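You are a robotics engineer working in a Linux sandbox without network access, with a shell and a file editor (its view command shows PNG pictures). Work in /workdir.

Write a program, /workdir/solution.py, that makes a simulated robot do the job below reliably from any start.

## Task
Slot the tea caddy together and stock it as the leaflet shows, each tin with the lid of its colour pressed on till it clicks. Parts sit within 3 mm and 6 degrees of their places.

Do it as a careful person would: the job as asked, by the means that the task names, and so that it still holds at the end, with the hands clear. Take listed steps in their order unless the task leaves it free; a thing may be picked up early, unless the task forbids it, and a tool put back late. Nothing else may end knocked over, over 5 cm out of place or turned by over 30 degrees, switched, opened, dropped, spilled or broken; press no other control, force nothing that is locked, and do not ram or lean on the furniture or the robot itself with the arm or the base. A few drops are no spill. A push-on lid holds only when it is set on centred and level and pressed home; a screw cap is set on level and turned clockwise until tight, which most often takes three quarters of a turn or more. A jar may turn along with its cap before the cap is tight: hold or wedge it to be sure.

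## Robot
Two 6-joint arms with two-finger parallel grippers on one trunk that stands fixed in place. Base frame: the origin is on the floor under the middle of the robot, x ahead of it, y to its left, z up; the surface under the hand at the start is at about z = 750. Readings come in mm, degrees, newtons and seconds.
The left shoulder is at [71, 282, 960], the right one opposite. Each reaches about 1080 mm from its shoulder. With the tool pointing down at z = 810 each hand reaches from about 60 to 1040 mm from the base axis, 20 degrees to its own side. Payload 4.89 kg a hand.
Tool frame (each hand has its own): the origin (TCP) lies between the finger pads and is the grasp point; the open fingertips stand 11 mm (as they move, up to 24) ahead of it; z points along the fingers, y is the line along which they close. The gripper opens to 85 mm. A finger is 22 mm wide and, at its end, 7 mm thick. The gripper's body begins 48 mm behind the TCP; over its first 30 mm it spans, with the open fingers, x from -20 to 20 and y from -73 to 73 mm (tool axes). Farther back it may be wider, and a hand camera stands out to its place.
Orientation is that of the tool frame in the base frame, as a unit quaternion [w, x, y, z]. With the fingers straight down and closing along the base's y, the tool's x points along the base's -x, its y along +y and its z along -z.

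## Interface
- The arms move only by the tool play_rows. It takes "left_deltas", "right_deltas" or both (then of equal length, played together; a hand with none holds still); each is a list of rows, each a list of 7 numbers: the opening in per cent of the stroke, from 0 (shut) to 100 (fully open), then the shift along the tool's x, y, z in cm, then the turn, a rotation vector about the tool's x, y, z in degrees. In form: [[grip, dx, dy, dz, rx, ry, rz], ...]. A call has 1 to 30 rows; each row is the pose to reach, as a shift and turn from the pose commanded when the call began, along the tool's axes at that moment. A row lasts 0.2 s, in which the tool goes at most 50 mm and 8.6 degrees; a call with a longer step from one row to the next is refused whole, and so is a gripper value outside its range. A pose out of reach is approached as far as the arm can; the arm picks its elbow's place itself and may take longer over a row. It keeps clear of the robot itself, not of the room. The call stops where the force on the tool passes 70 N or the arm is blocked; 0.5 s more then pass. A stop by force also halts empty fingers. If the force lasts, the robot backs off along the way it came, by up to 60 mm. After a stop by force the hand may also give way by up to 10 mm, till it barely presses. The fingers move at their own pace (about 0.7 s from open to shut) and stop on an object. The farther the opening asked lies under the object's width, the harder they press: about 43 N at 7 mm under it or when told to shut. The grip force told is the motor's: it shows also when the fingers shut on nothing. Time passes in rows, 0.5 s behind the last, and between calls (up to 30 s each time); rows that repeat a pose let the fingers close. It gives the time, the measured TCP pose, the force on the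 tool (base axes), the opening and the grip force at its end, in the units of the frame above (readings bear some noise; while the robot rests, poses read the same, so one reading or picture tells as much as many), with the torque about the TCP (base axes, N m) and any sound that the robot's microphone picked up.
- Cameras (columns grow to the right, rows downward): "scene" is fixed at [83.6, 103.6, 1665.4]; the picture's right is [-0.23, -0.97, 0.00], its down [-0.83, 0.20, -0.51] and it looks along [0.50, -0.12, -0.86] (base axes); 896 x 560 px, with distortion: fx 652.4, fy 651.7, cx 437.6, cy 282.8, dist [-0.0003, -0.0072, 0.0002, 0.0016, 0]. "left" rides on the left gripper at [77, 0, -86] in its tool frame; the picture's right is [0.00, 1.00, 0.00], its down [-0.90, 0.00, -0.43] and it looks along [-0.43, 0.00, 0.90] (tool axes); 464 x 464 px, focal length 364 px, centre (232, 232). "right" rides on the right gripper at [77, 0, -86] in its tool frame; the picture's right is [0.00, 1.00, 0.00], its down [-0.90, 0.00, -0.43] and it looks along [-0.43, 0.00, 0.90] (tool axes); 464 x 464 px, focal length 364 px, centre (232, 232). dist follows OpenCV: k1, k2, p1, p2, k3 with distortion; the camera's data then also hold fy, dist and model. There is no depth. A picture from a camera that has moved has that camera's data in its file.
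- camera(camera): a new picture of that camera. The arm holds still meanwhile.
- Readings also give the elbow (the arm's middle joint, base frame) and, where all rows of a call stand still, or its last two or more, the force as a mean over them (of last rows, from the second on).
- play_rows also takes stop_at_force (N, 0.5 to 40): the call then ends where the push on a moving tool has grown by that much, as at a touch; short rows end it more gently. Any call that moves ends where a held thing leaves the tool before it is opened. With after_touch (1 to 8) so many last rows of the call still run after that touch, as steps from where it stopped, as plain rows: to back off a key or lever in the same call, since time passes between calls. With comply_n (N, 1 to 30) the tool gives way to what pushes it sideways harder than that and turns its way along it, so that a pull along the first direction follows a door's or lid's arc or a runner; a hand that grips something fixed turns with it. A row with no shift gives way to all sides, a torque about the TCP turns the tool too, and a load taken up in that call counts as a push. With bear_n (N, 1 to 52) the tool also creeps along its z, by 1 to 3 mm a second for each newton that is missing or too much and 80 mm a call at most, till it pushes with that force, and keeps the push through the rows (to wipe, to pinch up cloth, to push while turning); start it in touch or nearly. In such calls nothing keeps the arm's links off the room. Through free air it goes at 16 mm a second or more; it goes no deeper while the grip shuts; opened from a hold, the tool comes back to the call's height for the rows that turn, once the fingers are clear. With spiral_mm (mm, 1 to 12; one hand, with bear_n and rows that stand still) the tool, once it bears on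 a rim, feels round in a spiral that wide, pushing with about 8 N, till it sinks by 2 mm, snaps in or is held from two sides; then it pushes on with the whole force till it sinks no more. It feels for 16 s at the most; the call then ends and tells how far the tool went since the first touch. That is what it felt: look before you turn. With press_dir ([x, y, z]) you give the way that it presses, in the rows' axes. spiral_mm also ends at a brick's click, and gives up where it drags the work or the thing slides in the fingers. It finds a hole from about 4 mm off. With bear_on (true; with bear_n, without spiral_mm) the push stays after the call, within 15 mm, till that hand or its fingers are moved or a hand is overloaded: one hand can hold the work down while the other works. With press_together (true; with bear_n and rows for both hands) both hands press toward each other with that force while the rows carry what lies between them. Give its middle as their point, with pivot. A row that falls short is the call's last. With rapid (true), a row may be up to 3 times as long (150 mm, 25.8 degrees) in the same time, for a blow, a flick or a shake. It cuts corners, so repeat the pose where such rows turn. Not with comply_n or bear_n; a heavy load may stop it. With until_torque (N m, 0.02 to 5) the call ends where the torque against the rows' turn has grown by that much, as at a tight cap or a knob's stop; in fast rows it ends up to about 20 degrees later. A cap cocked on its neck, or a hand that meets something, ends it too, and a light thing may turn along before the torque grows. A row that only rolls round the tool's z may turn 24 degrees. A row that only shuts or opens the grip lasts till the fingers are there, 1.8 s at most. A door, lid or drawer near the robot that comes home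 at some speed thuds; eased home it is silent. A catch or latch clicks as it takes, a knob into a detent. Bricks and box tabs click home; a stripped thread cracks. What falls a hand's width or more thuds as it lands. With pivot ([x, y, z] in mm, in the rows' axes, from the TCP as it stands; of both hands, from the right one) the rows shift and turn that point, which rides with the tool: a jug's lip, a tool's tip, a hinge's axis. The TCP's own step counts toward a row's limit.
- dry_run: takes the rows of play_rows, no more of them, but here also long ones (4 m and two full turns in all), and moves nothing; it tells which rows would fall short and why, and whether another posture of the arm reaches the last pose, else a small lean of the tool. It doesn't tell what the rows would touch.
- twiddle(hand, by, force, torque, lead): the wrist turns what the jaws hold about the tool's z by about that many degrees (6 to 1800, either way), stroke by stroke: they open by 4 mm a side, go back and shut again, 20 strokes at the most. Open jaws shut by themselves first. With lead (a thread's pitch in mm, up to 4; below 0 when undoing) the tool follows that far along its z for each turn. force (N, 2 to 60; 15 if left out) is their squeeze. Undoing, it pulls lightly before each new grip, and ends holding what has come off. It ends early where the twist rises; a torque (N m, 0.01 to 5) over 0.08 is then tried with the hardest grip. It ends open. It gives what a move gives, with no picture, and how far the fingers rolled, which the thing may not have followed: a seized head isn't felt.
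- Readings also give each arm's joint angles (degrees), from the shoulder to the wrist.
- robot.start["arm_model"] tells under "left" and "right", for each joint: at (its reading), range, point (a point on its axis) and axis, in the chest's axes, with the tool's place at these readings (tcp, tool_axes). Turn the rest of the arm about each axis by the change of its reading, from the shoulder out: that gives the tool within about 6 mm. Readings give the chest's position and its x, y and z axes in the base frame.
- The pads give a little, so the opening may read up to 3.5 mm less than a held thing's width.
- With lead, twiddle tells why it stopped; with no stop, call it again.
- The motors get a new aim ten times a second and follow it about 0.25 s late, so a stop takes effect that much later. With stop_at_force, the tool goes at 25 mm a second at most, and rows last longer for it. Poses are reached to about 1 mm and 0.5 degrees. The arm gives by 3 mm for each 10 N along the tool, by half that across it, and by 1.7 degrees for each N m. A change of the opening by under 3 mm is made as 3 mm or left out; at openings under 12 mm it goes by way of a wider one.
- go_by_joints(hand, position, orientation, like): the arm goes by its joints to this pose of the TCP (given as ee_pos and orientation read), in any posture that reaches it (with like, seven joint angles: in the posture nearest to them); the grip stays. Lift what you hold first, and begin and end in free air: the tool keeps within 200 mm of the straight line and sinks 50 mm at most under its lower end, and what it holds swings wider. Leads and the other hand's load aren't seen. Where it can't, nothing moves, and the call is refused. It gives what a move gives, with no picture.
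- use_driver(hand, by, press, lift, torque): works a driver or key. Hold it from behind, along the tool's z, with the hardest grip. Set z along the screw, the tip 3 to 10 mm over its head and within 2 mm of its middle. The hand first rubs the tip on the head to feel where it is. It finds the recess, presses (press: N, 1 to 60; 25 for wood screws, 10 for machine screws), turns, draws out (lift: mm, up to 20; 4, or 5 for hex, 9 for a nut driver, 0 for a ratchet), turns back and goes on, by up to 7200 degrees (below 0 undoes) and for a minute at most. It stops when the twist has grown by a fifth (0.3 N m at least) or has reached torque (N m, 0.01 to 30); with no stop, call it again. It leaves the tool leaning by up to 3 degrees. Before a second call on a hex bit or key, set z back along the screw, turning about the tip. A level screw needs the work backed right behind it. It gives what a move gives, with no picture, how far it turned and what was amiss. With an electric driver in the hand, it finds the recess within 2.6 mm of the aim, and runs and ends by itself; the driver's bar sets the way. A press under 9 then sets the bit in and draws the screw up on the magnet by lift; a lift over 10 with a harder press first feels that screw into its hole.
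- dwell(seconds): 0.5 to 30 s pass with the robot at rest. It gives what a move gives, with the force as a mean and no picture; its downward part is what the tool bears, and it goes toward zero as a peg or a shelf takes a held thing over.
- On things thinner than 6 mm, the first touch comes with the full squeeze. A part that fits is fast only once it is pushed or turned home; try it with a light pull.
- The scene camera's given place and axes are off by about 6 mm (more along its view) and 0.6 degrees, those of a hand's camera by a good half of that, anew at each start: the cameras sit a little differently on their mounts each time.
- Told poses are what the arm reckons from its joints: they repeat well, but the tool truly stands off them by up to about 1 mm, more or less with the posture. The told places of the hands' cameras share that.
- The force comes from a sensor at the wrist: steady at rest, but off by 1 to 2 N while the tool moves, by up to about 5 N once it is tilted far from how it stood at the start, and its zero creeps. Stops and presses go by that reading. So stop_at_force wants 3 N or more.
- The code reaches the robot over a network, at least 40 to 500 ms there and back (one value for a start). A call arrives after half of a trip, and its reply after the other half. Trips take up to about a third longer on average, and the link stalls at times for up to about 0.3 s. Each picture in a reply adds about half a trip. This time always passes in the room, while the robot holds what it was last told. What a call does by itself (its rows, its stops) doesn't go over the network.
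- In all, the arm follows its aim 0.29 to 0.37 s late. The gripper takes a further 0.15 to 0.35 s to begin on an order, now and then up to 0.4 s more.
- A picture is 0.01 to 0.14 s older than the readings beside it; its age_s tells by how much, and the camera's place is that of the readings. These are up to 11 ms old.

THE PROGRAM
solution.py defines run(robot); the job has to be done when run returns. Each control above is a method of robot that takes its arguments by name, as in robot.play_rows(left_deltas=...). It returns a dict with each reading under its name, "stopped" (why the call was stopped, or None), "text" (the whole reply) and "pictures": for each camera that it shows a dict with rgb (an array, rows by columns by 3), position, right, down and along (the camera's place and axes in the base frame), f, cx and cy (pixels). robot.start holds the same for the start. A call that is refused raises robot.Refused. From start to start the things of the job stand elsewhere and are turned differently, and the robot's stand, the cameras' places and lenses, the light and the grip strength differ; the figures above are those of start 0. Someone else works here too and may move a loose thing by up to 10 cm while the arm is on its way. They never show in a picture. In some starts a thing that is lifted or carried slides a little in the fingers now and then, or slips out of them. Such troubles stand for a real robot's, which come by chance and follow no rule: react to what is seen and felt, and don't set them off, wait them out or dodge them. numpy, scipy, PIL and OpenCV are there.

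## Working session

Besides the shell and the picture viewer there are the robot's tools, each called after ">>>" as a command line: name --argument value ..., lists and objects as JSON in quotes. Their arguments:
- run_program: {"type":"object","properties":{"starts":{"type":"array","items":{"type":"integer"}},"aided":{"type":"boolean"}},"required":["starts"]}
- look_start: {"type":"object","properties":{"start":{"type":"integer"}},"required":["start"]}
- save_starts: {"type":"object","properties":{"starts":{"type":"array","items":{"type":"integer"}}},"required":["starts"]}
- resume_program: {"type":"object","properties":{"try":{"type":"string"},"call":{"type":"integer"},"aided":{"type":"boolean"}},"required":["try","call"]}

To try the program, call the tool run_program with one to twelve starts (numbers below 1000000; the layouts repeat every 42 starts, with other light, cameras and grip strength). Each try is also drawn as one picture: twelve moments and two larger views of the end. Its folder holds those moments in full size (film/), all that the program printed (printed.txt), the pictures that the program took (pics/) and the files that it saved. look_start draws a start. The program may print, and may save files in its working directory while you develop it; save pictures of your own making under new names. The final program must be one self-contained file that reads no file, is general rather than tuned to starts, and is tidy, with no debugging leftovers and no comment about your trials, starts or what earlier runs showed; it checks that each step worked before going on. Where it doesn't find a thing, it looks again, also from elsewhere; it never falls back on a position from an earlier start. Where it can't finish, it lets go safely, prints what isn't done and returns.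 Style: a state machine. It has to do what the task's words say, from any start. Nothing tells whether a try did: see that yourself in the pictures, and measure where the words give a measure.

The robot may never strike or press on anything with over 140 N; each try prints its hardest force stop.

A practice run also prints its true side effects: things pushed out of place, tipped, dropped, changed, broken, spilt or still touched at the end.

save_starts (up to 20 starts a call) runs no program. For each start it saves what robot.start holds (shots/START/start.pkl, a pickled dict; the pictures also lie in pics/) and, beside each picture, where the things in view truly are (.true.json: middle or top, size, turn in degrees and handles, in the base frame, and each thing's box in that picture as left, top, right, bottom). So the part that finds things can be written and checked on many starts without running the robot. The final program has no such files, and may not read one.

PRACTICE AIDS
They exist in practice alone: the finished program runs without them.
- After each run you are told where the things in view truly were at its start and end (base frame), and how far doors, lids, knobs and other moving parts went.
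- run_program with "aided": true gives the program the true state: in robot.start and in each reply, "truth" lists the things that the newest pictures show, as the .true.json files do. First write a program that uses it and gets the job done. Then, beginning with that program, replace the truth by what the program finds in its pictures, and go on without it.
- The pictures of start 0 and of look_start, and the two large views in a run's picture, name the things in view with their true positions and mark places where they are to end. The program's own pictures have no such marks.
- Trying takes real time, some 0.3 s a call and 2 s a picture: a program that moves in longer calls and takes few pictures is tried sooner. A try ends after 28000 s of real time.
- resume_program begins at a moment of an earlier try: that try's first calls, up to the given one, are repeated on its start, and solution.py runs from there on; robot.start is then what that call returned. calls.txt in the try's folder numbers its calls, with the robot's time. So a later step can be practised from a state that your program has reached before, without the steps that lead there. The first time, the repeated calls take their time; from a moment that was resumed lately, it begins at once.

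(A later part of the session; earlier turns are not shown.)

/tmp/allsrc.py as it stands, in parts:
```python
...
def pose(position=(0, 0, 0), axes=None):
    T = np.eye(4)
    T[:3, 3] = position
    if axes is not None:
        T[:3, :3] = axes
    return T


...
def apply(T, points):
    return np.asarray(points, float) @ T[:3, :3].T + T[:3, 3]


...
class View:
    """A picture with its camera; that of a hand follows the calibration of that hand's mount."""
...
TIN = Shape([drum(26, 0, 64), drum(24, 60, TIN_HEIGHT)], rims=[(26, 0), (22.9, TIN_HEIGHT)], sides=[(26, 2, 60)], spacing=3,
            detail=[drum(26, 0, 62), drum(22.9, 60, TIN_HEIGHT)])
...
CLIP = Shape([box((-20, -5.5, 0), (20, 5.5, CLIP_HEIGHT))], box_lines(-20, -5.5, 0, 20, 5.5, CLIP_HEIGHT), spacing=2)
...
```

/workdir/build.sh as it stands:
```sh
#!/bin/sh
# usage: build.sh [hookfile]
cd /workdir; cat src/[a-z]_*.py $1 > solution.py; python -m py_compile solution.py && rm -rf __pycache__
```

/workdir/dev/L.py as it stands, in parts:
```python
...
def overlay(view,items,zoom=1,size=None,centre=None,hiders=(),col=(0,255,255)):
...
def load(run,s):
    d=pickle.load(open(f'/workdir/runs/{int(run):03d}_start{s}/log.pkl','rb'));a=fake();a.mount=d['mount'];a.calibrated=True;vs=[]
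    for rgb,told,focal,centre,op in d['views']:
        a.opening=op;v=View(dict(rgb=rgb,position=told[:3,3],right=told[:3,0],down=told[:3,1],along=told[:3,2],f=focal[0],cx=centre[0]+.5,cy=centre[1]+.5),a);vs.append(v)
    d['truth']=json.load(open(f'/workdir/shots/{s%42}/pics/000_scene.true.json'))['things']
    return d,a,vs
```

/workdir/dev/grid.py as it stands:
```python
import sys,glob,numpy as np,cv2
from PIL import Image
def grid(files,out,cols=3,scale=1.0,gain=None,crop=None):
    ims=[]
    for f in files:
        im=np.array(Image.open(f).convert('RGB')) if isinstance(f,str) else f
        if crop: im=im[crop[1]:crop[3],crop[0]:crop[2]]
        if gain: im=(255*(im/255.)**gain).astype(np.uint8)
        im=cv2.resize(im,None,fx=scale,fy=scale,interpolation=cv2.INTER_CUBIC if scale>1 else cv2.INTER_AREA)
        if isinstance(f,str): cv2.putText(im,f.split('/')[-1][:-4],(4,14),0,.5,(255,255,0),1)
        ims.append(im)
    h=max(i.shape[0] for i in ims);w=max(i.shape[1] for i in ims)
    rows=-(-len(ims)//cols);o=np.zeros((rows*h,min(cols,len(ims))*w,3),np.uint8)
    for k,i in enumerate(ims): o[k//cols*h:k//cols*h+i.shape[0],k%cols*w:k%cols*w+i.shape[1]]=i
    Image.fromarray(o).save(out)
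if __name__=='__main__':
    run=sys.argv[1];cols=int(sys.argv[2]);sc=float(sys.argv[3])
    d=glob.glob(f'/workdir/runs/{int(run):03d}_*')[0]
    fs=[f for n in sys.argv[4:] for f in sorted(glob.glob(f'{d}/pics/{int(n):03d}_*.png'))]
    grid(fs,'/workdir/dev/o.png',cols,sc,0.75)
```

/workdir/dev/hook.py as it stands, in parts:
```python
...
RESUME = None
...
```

```bash
cd /workdir
ls runs/013_start0/film | head -20; sed -n 300,312p runs/013_start0/calls.txt | cut -c1-250; python - <<'E'
from PIL import Image
import glob
im=Image.open('/workdir/runs/013_start0/film.png');print(im.size)
w,h=im.size;im.crop((0,int(h*.58),w,h)).save('/workdir/dev/o.png')
E
```

```text
00_0s.png
01_19s.png
02_63s.png
03_91s.png
04_132s.png
05_170s.png
06_243s.png
07_304s.png
08_420s.png
09_518s.png
10_675s.png
11_741s.png
300 571.9 s camera
301 573.5 s play_rows
302 574.9 s play_rows
303 576.6 s play_rows
304 579.8 s play_rows
305 582.0 s play_rows
306 583.5 s play_rows
307 585.4 s play_rows
308 585.5 s camera
309 588.8 s play_rows
310 589.1 s camera
311 593.9 s play_rows
312 594.0 s camera
(1280, 1000)
```

View /workdir/dev/o.png

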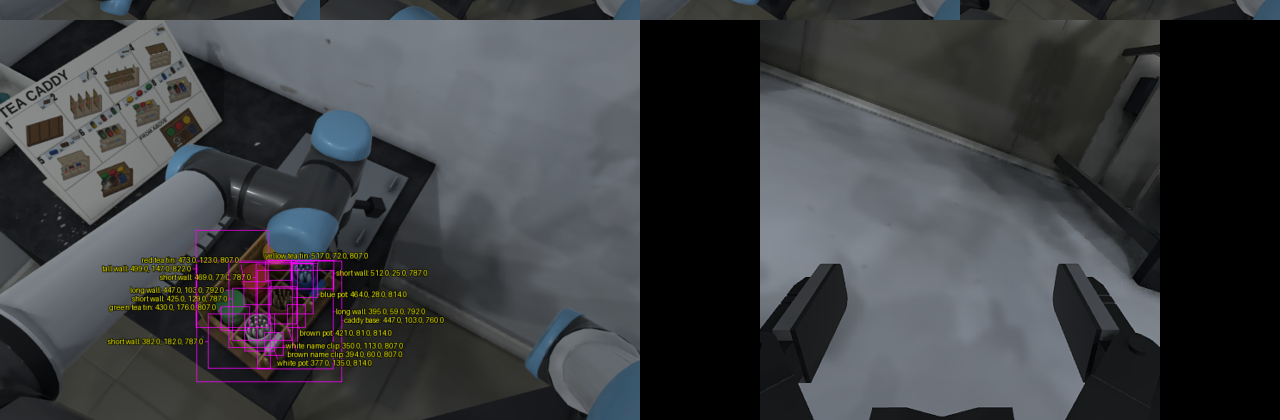

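```bash
cd /workdir/dev; cat >> L.py <<'E'
def state(run,s,name):
    import io
    f=name if '/' in name else glob.glob(f'/workdir/runs/{int(run):03d}_start{s}/state_{name}*')[0]
    SH={k:v for k,v in globals().items() if isinstance(v,Shape)}
    class Ld(pickle.Unpickler):
        def persistent_load(self,k): return None if k=='robot' else SH.get(k) or globals()[k]
    return Ld(open(f,'rb')).load()[0]
def pic(run,s,n,cell):
    f=sorted(glob.glob(f'/workdir/runs/{int(run):03d}_start{s}/pics/*.png'));f=[x for x in f if not x.split('/')[-1].startswith('000')][n]
    j=json.load(open(f[:-4]+'.json'));j['rgb']=np.array(Image.open(f));a=cell.left if 'left' in f else cell.right
    j['position']=np.array(j['position'])+a.shift
    return View(j,a)
E
ls ../runs/013_start0/pics | head -12 | tr '\n' ' '; cat ../runs/013_start0/pics/*left.json | head -c 400; ls ../runs/013_start0/*.pkl | tail -3
cat > t18.py <<'E'
from L import *
j=state(13,0,'389');c=j.cell;P={p.name:p for p in c.parts};G={s.thing.name:s.goal for s in j.steps}
ims=[]
for n,name,T,z in ((69,'green tin',G['green tin'],3.5),(73,'red tin',G['red tin'],3.5),(81,'green lid',G['green tin']@pose((0,0,64)),3.5),(57,'white name clip',G['white name clip'],6),(65,'blue name clip',G['blue name clip'],6)):
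    v=pic(13,0,n,c);sh=P[name].shape
    ims.append(overlay(v,[(sh,T)],z,560,apply(T,Z*(60 if sh is TIN else 8)),col=(255,0,255)))
j=state(13,0,'173');v=j.views[0];ims.append(overlay(v,[(CLIP,j.thing.T)],6,560,apply(j.thing.T,Z*10),col=(255,0,255)))
grid(ims,'o.png',3,1)
E
python t18.py
```

```text
000_left.json 000_left.png 000_right.json 000_right.png 000_scene.json 000_scene.png 001_scene.json 001_scene.png 003_left.json 003_left.png 006_left.json 006_left.png {"position": [548.6, 329.5, 1175.9], "right": [-0.0006, 1.0, 0.0001], "down": [0.9026, 0.0005, 0.4305], "along": [0.4305, 0.0003, -0.9026], "f": 364.5, "cx": 232.0, "cy": 232.0, "age_s": 0.034}{"position": [436.1, 105.1, 1228.1], "right": [0.0041, 1.0, 0.0019], "down": [1.0, -0.0041, 0.0091], "along": [0.0091, 0.0019, -1.0], "f": 364.5, "cx": 232.0, "cy": 232.0, "age_s": 0.04}{"position": [401.0, ../runs/013_start0/state_377_choose.pkl
../runs/013_start0/state_382_place.pkl
../runs/013_start0/state_389_check.pkl
```

View /workdir/dev/o.png

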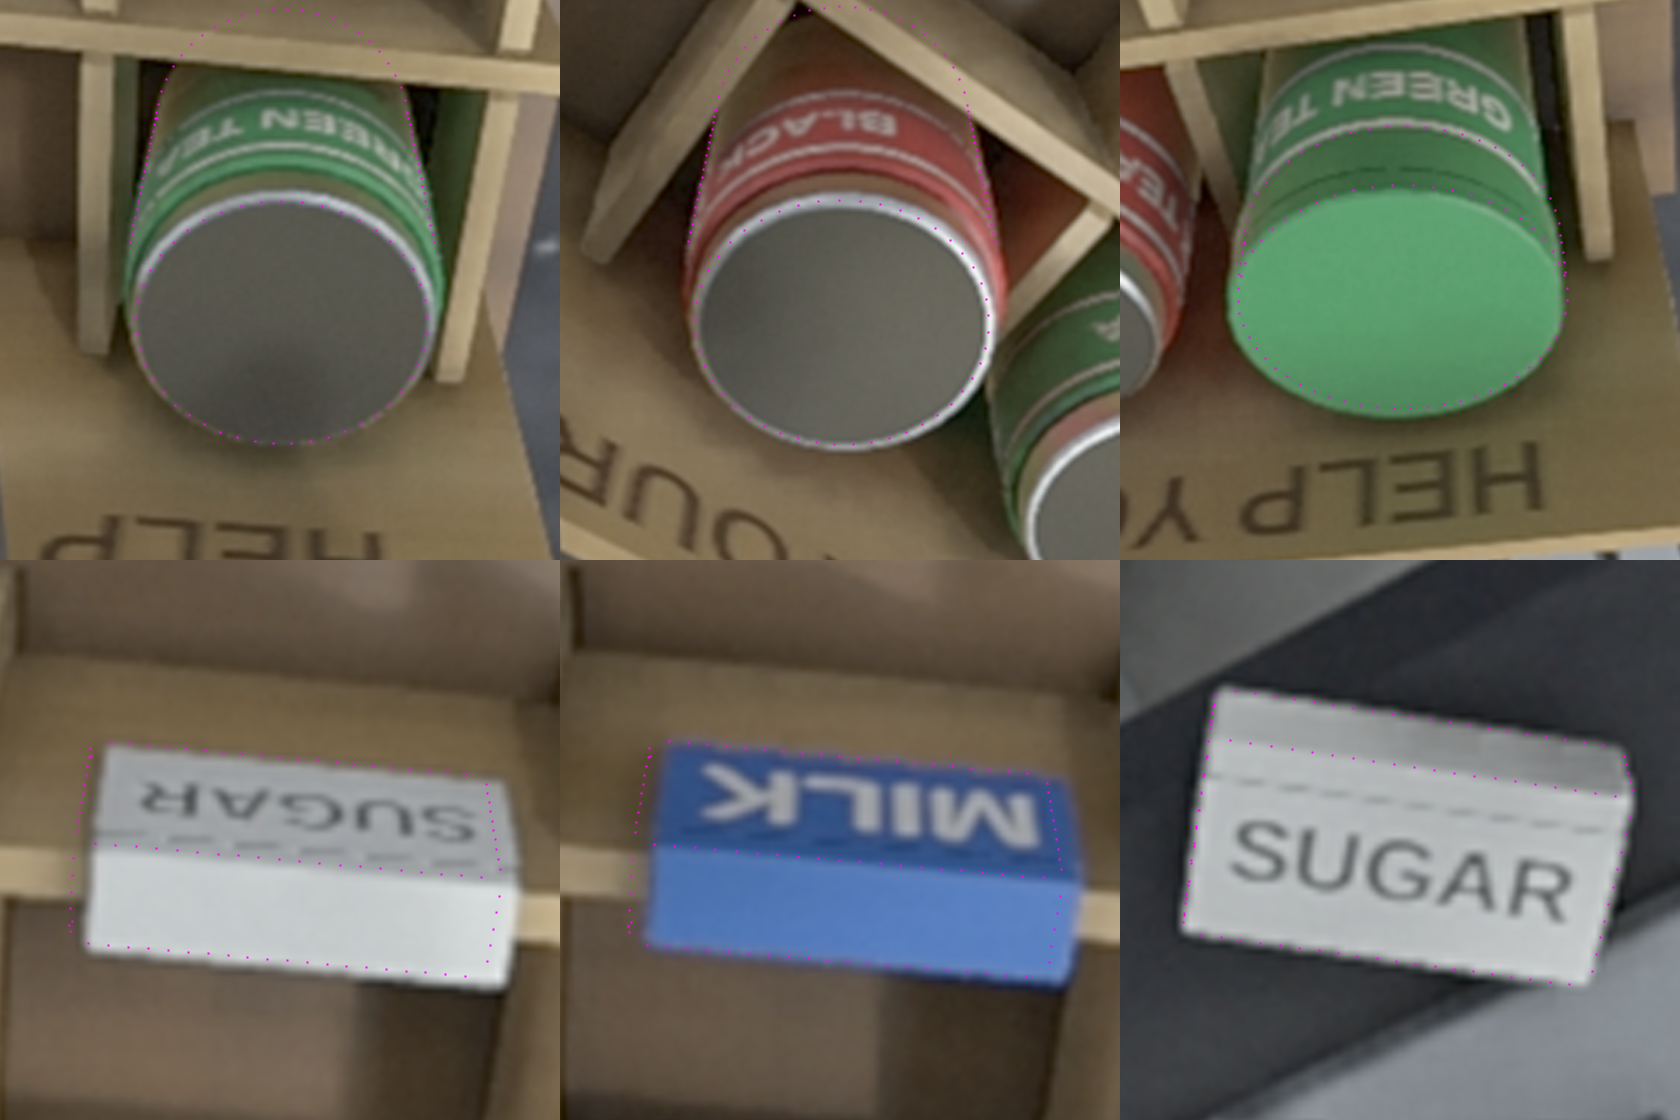

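```bash
cd /workdir; ls; wc -l src/*.py; cat build.sh; cat src/a_head.py src/b_solid.py src/c_arm.py
```

```text
build.sh
dev
pics
runs
shots
solution.py
src
start0
   83 src/a_head.py
  111 src/b_solid.py
  245 src/c_arm.py
  286 src/d_view.py
   93 src/e_parts.py
   77 src/f_find.py
   95 src/g_stock.py
  172 src/h_cell.py
  140 src/i_plan.py
  205 src/z_job.py
 1507 total
#!/bin/sh
# usage: build.sh [hookfile]
cd /workdir; cat src/[a-z]_*.py $1 > solution.py; python -m py_compile solution.py && rm -rf __pycache__
"""Assembles and stocks the tea caddy. Lengths are in mm, angles in degrees, forces in N."""
import collections
import functools
import itertools

import cv2
import numpy as np
from scipy import ndimage
from scipy.spatial.transform import Rotation

X, Y, Z = np.eye(3)
HANDS = ("left", "right")


# ---------------------------------------------------------------- poses

def unit(v):
    v = np.asarray(v, float)
    return v / np.maximum(np.linalg.norm(v, axis=-1, keepdims=True), 1e-12)


def turn(vector):
    return Rotation.from_rotvec(np.asarray(vector, float), degrees=True).as_matrix()


def turn_of(matrix):
    return Rotation.from_matrix(matrix[:3, :3]).as_rotvec(degrees=True)


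def pose(position=(0, 0, 0), axes=None):
    T = np.eye(4)
    T[:3, 3] = position
    if axes is not None:
        T[:3, :3] = axes
    return T


def flat(position, yaw=0.0):
    return pose(position, turn(Z * yaw))


def inv(T):
    return pose(-T[:3, :3].T @ T[:3, 3], T[:3, :3].T)


def apply(T, points):
    return np.asarray(points, float) @ T[:3, :3].T + T[:3, 3]


def shifted(T, by):
    return pose(T[:3, 3] + by, T[:3, :3])


def nudged(T, step):
    """T shifted and turned along its own axes by the six numbers of step."""
    return T @ pose(step[:3], turn(step[3:6]))


def between(A, B, share):
    return pose(A[:3, 3] + share * (B[:3, 3] - A[:3, 3]), A[:3, :3] @ turn(share * turn_of(inv(A) @ B)))


def apart(A, B):
    """The distance and the angle between two poses."""
    return np.linalg.norm(A[:3, 3] - B[:3, 3]), np.linalg.norm(turn_of(inv(A) @ B))


def heading(v):
    return np.degrees(np.arctan2(v[1], v[0]))


def wrap(angle, period=360.0):
    return (angle + period / 2) % period - period / 2


def angle_between(a, b):
    return np.degrees(np.arccos(np.clip(unit(a) @ unit(b), -1, 1)))


def hand_down(yaw, lean=0.0):
    """Tool axes with the fingers down and the camera facing yaw; lean tips the fingers that way."""
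    return turn(Z * yaw) @ turn(Y * (180 - lean))


# ---------------------------------------------------------------- solids

class Solid:
    """A box, or a cylinder about its own z, given by its pose and half sizes."""

    def __init__(self, T, half, cylinder=False):
        self.T, self.half, self.cylinder = T, np.asarray(half, float), cylinder

    def moved(self, T):
        return Solid(T @ self.T, self.half, self.cylinder)

    def local(self, points):
        return (points - self.T[:3, 3]) @ self.T[:3, :3]

    def distance(self, points):
        q = np.abs(self.local(points))
        if self.cylinder:
            d = np.stack([np.hypot(q[..., 0], q[..., 1]) - self.half[0], q[..., 2] - self.half[2]], -1)
        else:
            d = q - self.half
        return np.linalg.norm(np.maximum(d, 0), axis=-1) + np.minimum(d.max(-1), 0)

    def hides(self, eye, points, grow=0.0):
        """For each point: whether the solid, grown by so much, lies between it and the eye."""
        start, half = self.local(eye), np.maximum(self.half + grow, 0.01)
        way = self.local(points) - start
        way = np.where(np.abs(way) < 1e-9, 1e-9, way)
        one, other = (-half - start) / way, (half - start) / way
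        enter, leave = np.minimum(one, other).max(-1), np.maximum(one, other).min(-1)
        if self.cylinder:
            a, b = (way[..., :2] ** 2).sum(-1), way[..., :2] @ start[:2]
            root = np.sqrt(np.maximum(b * b - a * (start[:2] @ start[:2] - half[0] ** 2), 0))
            enter, leave = np.maximum(enter, (-b - root) / a), np.minimum(leave, (-b + root) / a)
        return (enter < leave) & (enter < 1) & (leave > 0)

    def skin(self, spacing):
        """Points on the surface, at most about spacing apart."""
        steps = [np.linspace(-h, h, max(2, int(np.ceil(2 * h / spacing)) + 1)) for h in self.half]
        grid = np.stack(np.meshgrid(*steps), -1).reshape(-1, 3)
        grid = grid[(np.abs(grid) > self.half - 1e-6).any(1)]
        if self.cylinder:
            grid[:, :2] *= (np.abs(grid[:, :2]).max(1) / np.maximum(np.hypot(*grid[:, :2].T), 1e-9))[:, None]
        return apply(self.T, grid)

    def corners(self):
        return self.skin(self.half[0] / 3 if self.cylinder else np.inf)


def box(low, high):
    low, high = np.array(low, float), np.array(high, float)
    return Solid(pose((low + high) / 2), np.abs(high - low) / 2)


def drum(radius, low, high):
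    return Solid(pose((0, 0, (low + high) / 2)), (radius, radius, (high - low) / 2), cylinder=True)


def nearest(points, solids, limit=60.0):
    """The distance of each point from the nearest solid, cut off at limit."""
    found = np.full(points.shape[:-1], limit)
    cloud = points.reshape(-1, 3)
    low, high = cloud.min(0), cloud.max(0)
    for solid in solids:
        extent = np.abs(solid.T[:3, :3]) @ solid.half + limit
        if (solid.T[:3, 3] + extent > low).all() and (solid.T[:3, 3] - extent < high).all():
            found = np.minimum(found, solid.distance(points))
    return found


# ---------------------------------------------------------------- the gripper

STROKE = 85.0
FINGER_HALF_WIDTH = 11.0
CAMERA_TILT = 25.5
CAMERA_MOUNT = pose((77.0, 0.0, -85.55), turn(-Y * CAMERA_TILT) @ turn(Z * 90))


def fingertip(opening):
    """How far the fingertips stand ahead of the TCP."""
    return np.sqrt(57.15 ** 2 - (opening / 2 - 5) ** 2) - 32.5


def finger_solids(opening):
    """Pads, pad carriers and links of both fingers, in the tool frame."""
    def link(a, b, half_width, half_thickness):
        middle, way = (np.array(a) + b) / 2, np.array(b) - a
        return Solid(pose((0, *middle), turn(X * heading(way))),
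                     (half_width, np.linalg.norm(way) / 2 + 3, half_thickness))

    y, tip = opening / 2, fingertip(opening)
    pivot, knuckle = (y + 8.2, tip - 43), (y + 26, tip - 47)
    driver = (np.interp(opening, (0, 52, 85), (57, 62, 63)), np.interp(opening, (0, 52, 85), (-61, -74, -85)))
    one = [box((-FINGER_HALF_WIDTH, y, tip - 37.5), (FINGER_HALF_WIDTH, y + 7, tip)),
           box((-8, y + 7, tip - 40), (8, y + 13, tip - 5)),
           link(pivot, knuckle, 13.5, 6.5), link(knuckle, driver, 13.5, 6.5), link(pivot, (13.2, -75), 19.5, 6.5)]
    return one + [solid.moved(flat((0, 0, 0), 180)) for solid in one]


PALM_SOLIDS = [box((-20, -25, -64), (20, 25, -48)), box((-20, -43, -97), (20, 43, -64)), drum(38, -160, -97),
               box((-56, -16, -120), (-28, 16, -80)), box((62, -17, -115), (98, 17, -80))]


@functools.lru_cache(maxsize=None)
def hand_points(opening):
    """Points on the hand; the coarser they lie, the more the part is padded."""
    fingers = finger_solids(opening)
    fine = [solid.skin(5.5) for solid in fingers[0:2] + fingers[5:7]]
    coarse = [Solid(solid.T, solid.half + padding, solid.cylinder).skin(spacing)
              for solids, padding, spacing in ((fingers[2:5] + fingers[7:], 1.5, 10), (PALM_SOLIDS, 4, 15)) for solid in solids]
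    return np.vstack(fine + coarse)

# ---------------------------------------------------------------- the arms

class Trouble(Exception):
    """A step did not work out; the state machine decides how to go on."""


class NoWay(Trouble):
    """An arm cannot get to where it should."""


class Slipped(Trouble):
    """What the hand held is no longer in it."""


UPPER_ARM, FOREARM, WRIST_SIDE, WRIST_AHEAD, WRIST_TO_TCP = 425.0, 392.2, 134.0, 100.0, 242.0
REACH = (150.0, 803.0)
ROLL_LIMIT = 168.0
ARM_MARGIN = 12.0
ROW_SHIFT, ROW_TURN, CALL_ROWS = 40.0, 7.5, 30


class Arm:
    """One arm: its kinematics, the room that it takes up, and its moves."""

    def __init__(self, robot, hand, readings):
        self.robot, self.hand, self.readings = robot, hand, readings
        self.side = 1 if hand == "left" else -1
        self.shoulder = np.add(readings["chest position"], robot.start["arm_model"][hand]["point"][0])
        self.offsets, self.shift = [], np.zeros(3)
        self.note_offset(robot.start["pictures"][hand])
        self.aim = self.tool
        self.grip = min(self.opening, STROKE)
        self.load = None
        self.mount = np.zeros(6)
        self.calibrated, self.parked = False, False

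    @property
    def reading(self):
        w, x, y, z = self.readings[self.hand + "_orientation"]
        return pose(self.readings[self.hand + "_ee_pos"], Rotation.from_quat([x, y, z, w]).as_matrix())

    @property
    def tool(self):
        """The measured pose, in the frame in which the cameras' pictures are read."""
        return shifted(self.reading, np.median(self.offsets, 0) + self.shift)

    def note_offset(self, picture):
        self.offsets.append(picture["position"] - apply(self.reading, CAMERA_MOUNT[:3, 3]))

    @property
    def opening(self):
        return self.readings[self.hand + "_opening"]

    @property
    def force(self):
        return np.array(self.readings[self.hand + "_force"])

    def posture(self, poses):
        """For tool poses: which can be reached, the swing and roll angles, and balls that fill the links."""
        poses = np.asarray(poses).reshape(-1, 4, 4)
        x, z = poses[:, :3, 0], poses[:, :3, 2]
        wrist = poses[:, :3, 3] - WRIST_TO_TCP * z - self.shoulder
        radius = np.hypot(wrist[:, 0], wrist[:, 1])
        swing = np.arctan2(wrist[:, 1], wrist[:, 0]) + self.side * np.arcsin(np.minimum(WRIST_SIDE / radius, 1))
        out = np.stack([np.cos(swing), np.sin(swing), 0 * swing], -1)
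        left = np.cross(Z, out)
        ahead = unit(np.cross(z, left))
        roll = np.degrees(np.arctan2((x * np.cross(z, ahead)).sum(1), -(x * ahead).sum(1)))
        outward = self.side * left
        second = wrist - WRIST_AHEAD * ahead
        first = second + WRIST_SIDE * outward
        span = np.linalg.norm(first, axis=1)
        along = np.clip((UPPER_ARM ** 2 - FOREARM ** 2 + span ** 2) / (2 * span), -UPPER_ARM, UPPER_ARM)
        elbow = unit(first) * along[:, None] + np.cross(unit(first), left) * np.sqrt(UPPER_ARM ** 2 - along ** 2)[:, None]
        reachable = ((span > REACH[0]) & (span < REACH[1]) & (np.abs(roll) < ROLL_LIMIT) & (radius > WRIST_SIDE + 45)
                     & (np.abs((z * left).sum(1)) < 0.9) & (np.abs(swing) < np.radians(160)))
        balls = [(0 * elbow, 70)] + [(elbow * s - 138 * outward, 68 if s in (0, 1) else 52) for s in np.linspace(0, 1, 7)]
        balls += [(elbow, 66)] + [(elbow + (first - elbow) * s, 44) for s in np.linspace(0.15, 0.85, 6)]
        balls += [(first + 25 * outward, 52), (first - 50 * outward, 44), (second - 25 * ahead, 50), (second, 50),
                  (wrist - 25 * z, 50), (wrist, 50), (wrist + 60 * z, 44)]
        centres = np.stack([centre for centre, _ in balls], 1) + self.shoulder
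        return reachable, np.degrees(swing), roll, centres, np.array([r for _, r in balls], float)

    def solids(self):
        """The room that this arm takes up now, as the other arm has to mind it."""
        _, _, _, centres, radii = self.posture(self.aim)
        balls = [drum(r, -r, r).moved(pose(c)) for c, r in zip(centres[0], radii)]
        return balls + [box((-60, -80, -160), (100, 80, 30)).moved(self.aim)]

    def arm_clearance(self, poses, solids):
        """For each pose, the room to spare round the links; far below zero where it is out of reach."""
        poses = np.asarray(poses).reshape(-1, 4, 4)
        reachable, _, _, centres, radii = self.posture(poses)
        spare = (nearest(centres[:, 3:], solids, 130.0) - radii[3:]).min(1)
        marks = np.array([[0, 0, 0], [0, 45, -60], [0, -45, -60], [70, 0, -97], [-25, 0, -100], [0, 0, -150]], float)
        hand = marks @ poses[:, :3, :3].transpose(0, 2, 1) + poses[:, None, :3, 3]
        hand = np.concatenate([hand, centres[:, -3:]], 1)
        gaps = np.linalg.norm(hand[:, :, None] - centres[:, None, :8], axis=-1) - radii[:8] - 40
        return np.where(reachable, np.minimum(spare, gaps.min((1, 2))) - ARM_MARGIN, -1000.0)

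    @staticmethod
    def hand_clearance(poses, points, solids):
        """For each pose, the least distance of these points of the tool frame from the solids."""
        poses = np.asarray(poses).reshape(-1, 4, 4)
        parts = [poses[i:i + 12] for i in range(0, len(poses), 12)]
        return np.concatenate([nearest(points @ p[:, :3, :3].transpose(0, 2, 1) + p[:, None, :3, 3], solids, 30.0).min(1)
                               for p in parts])

    def leg(self, A, B, step=ROW_SHIFT):
        """Poses from A to B, a row apart. The hand swings round the way that the wrist's range allows."""
        _, swing, roll, _, _ = self.posture([A, B])
        _, _, z, w = Rotation.from_matrix(B[:3, :3] @ A[:3, :3].T).as_quat()
        expected = swing[1] - swing[0] + roll[1] - roll[0]
        yaw = expected + wrap(2 * np.degrees(np.arctan2(z, w)) - expected)
        rest = turn_of(A[:3, :3].T @ turn(-Z * yaw) @ B[:3, :3])
        way = B[:3, 3] - A[:3, 3]
        count = int(np.ceil(max(np.linalg.norm(way) / step, np.hypot(yaw, np.linalg.norm(rest)) / ROW_TURN, 1)))
        return [pose(A[:3, 3] + s * way, turn(Z * yaw * s) @ A[:3, :3] @ turn(rest * s))
                for s in np.linspace(0, 1, count + 1)[1:]]

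    def swept(self):
        """Points of the hand and of what it holds, in the tool frame."""
        points = hand_points(round(self.opening))
        if self.load is not None:
            points = np.vstack([points, apply(self.load.in_hand, self.load.shape.skin)])
        return points

    def route(self, goal, solids, start=None, points=None):
        """Poses to pass on a free way to goal, or None."""
        start = self.aim if start is None else start
        points = self.swept() if points is None else points
        ends = np.array([start, goal])
        need_hand = np.minimum(self.hand_clearance(ends, points, solids) - 0.5, 18.0)
        need_arm = min(self.arm_clearance(ends, solids).min() - 1, 0.0)
        if self.arm_clearance(goal, solids)[0] < -ARM_MARGIN / 2:
            return None

        def free(A, B):
            path = np.array([A] + self.leg(A, B, 12.0))
            if np.abs(np.diff(self.posture(path)[2])).max() > 90:
                return False
            if A is start and need_arm < -100:
                path = path[np.argmax(self.posture(path)[0]):]
            if self.arm_clearance(path, solids).min() < max(need_arm, -100):
                return False
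            away = np.linalg.norm(path[:, None, :3, 3] - ends[:, :3, 3], axis=-1)
            need = np.minimum((need_hand + 0.15 * np.maximum(away - 70, 0)).min(1), 18.0)
            return (self.hand_clearance(path, points, solids) >= need).all()

        def exits(T, height):
            rise = max(height - T[2, 3], 0.0)
            inward = unit((self.shoulder - T[:3, 3]) * (1, 1, 0))
            for way in (Z, Z + 0.35 * inward, T[:3, 2] / min(T[2, 2], -0.5), Z + inward, Z - 0.5 * inward):
                yield shifted(T, rise * way)

        if free(start, goal):
            return [goal]
        for height in (900.0, 960.0, 1030.0, 1110.0):
            up = next((T for T in exits(start, height) if free(start, T)), None)
            over = next((T for T in exits(goal, height) if free(T, goal)), None)
            if up is None or over is None:
                continue
            if free(up, over):
                return [up, over, goal]
            for bearing, radius in itertools.product((30, 55, 5), (520, 380)):
                middle = self.shoulder + turn(-Z * self.side * bearing) @ (radius * X)
                middle[2] = height + 40
                first, second = pose(middle, up[:3, :3]), pose(middle, over[:3, :3])
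                if free(up, first) and free(first, second) and free(second, over):
                    return [up, first, second, over, goal]
        return None

    def play(self, poses, grip=None, **options):
        """One call of rows through these poses. Returns why it stopped, or None."""
        self.grip = self.grip if grip is None else min(grip, STROKE)
        steps = [inv(self.aim) @ T for T in poses]
        rows = [[100 * self.grip / STROKE, *map(float, D[:3, 3] / 10), *map(float, turn_of(D))] for D in steps]
        reply = self.robot.play_rows(**{self.hand + "_deltas": rows}, **options)
        self.readings.update(reply)
        stopped, tool = reply["stopped"], self.tool
        if stopped and "row's line" in stopped:
            line = [between(A, B, s) for A, B in zip([self.aim] + poses, poses) for s in np.linspace(0, 1, 21)]
            self.aim = min(line, key=lambda T: sum(apart(T, tool)))
        else:
            self.aim = tool if stopped else poses[-1]
        return stopped

    def settle(self):
        """In free air the arm stands where it was sent; if it does not, go on from where it is."""
        gap, angle = apart(self.aim, self.tool)
        if gap > 1.6 or angle > 0.8:
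            self.play([self.aim] * 2)
            gap, angle = apart(self.aim, self.tool)
            if gap > 1.6 or angle > 0.8:
                self.aim = self.tool

    def move(self, *goals, grip=None, step=ROW_SHIFT):
        """Goes through the poses in free air, easing into each."""
        for _ in range(2):
            path = []
            for A, B in zip((self.aim,) + goals, goals):
                if max(apart(A, B)) > 0.05 or B is goals[-1]:
                    leg = self.leg(A, B, step)
                    path += leg[:-1] + [between(([A] + leg)[-2], B, 0.7), B]
            while path:
                count = min(len(path), CALL_ROWS)
                while np.abs(np.cumsum([apart(A, B)[1] for A, B in zip([self.aim] + path, path[:count])]))[-1] > 170:
                    count -= 1
                stopped = self.play(path[:count], grip)
                path = path[count:]
                self.check_load()
                if stopped:
                    raise Trouble(f"the {self.hand} arm {stopped}")
            self.settle()
            if apart(self.aim, goals[-1])[0] < 0.01:
                return
            goals = goals[-1:]
        if apart(self.tool, goals[-1])[0] > 3:
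            raise Trouble(f"the {self.hand} arm fell short of its goal")

    def check_load(self):
        if self.load is not None and self.opening < self.load.width - min(6.0, 0.6 * self.load.width):
            raise Slipped(f"the {self.load.name} slipped out of the fingers")

        self.play([self.aim], opening)

    def feel(self, goal, force, step=2.0):
        """Goes straight to goal until the push has grown by force. Returns whether it touched."""
        while max(apart(self.aim, goal)) > 0.02:
            if self.play(self.leg(self.aim, goal, step)[:CALL_ROWS], stop_at_force=force):
                self.check_load()
                return True
        self.check_load()
        return False

    def picture(self):
        picture = self.robot.camera(camera=self.hand)["pictures"][self.hand]
        self.note_offset(picture)
        view = View({**picture, "position": picture["position"] + self.shift}, self)
        if apart(self.aim, view.tool)[0] < 1.6:
            self.aim = between(self.aim, view.tool, 0.3)
        return view
```

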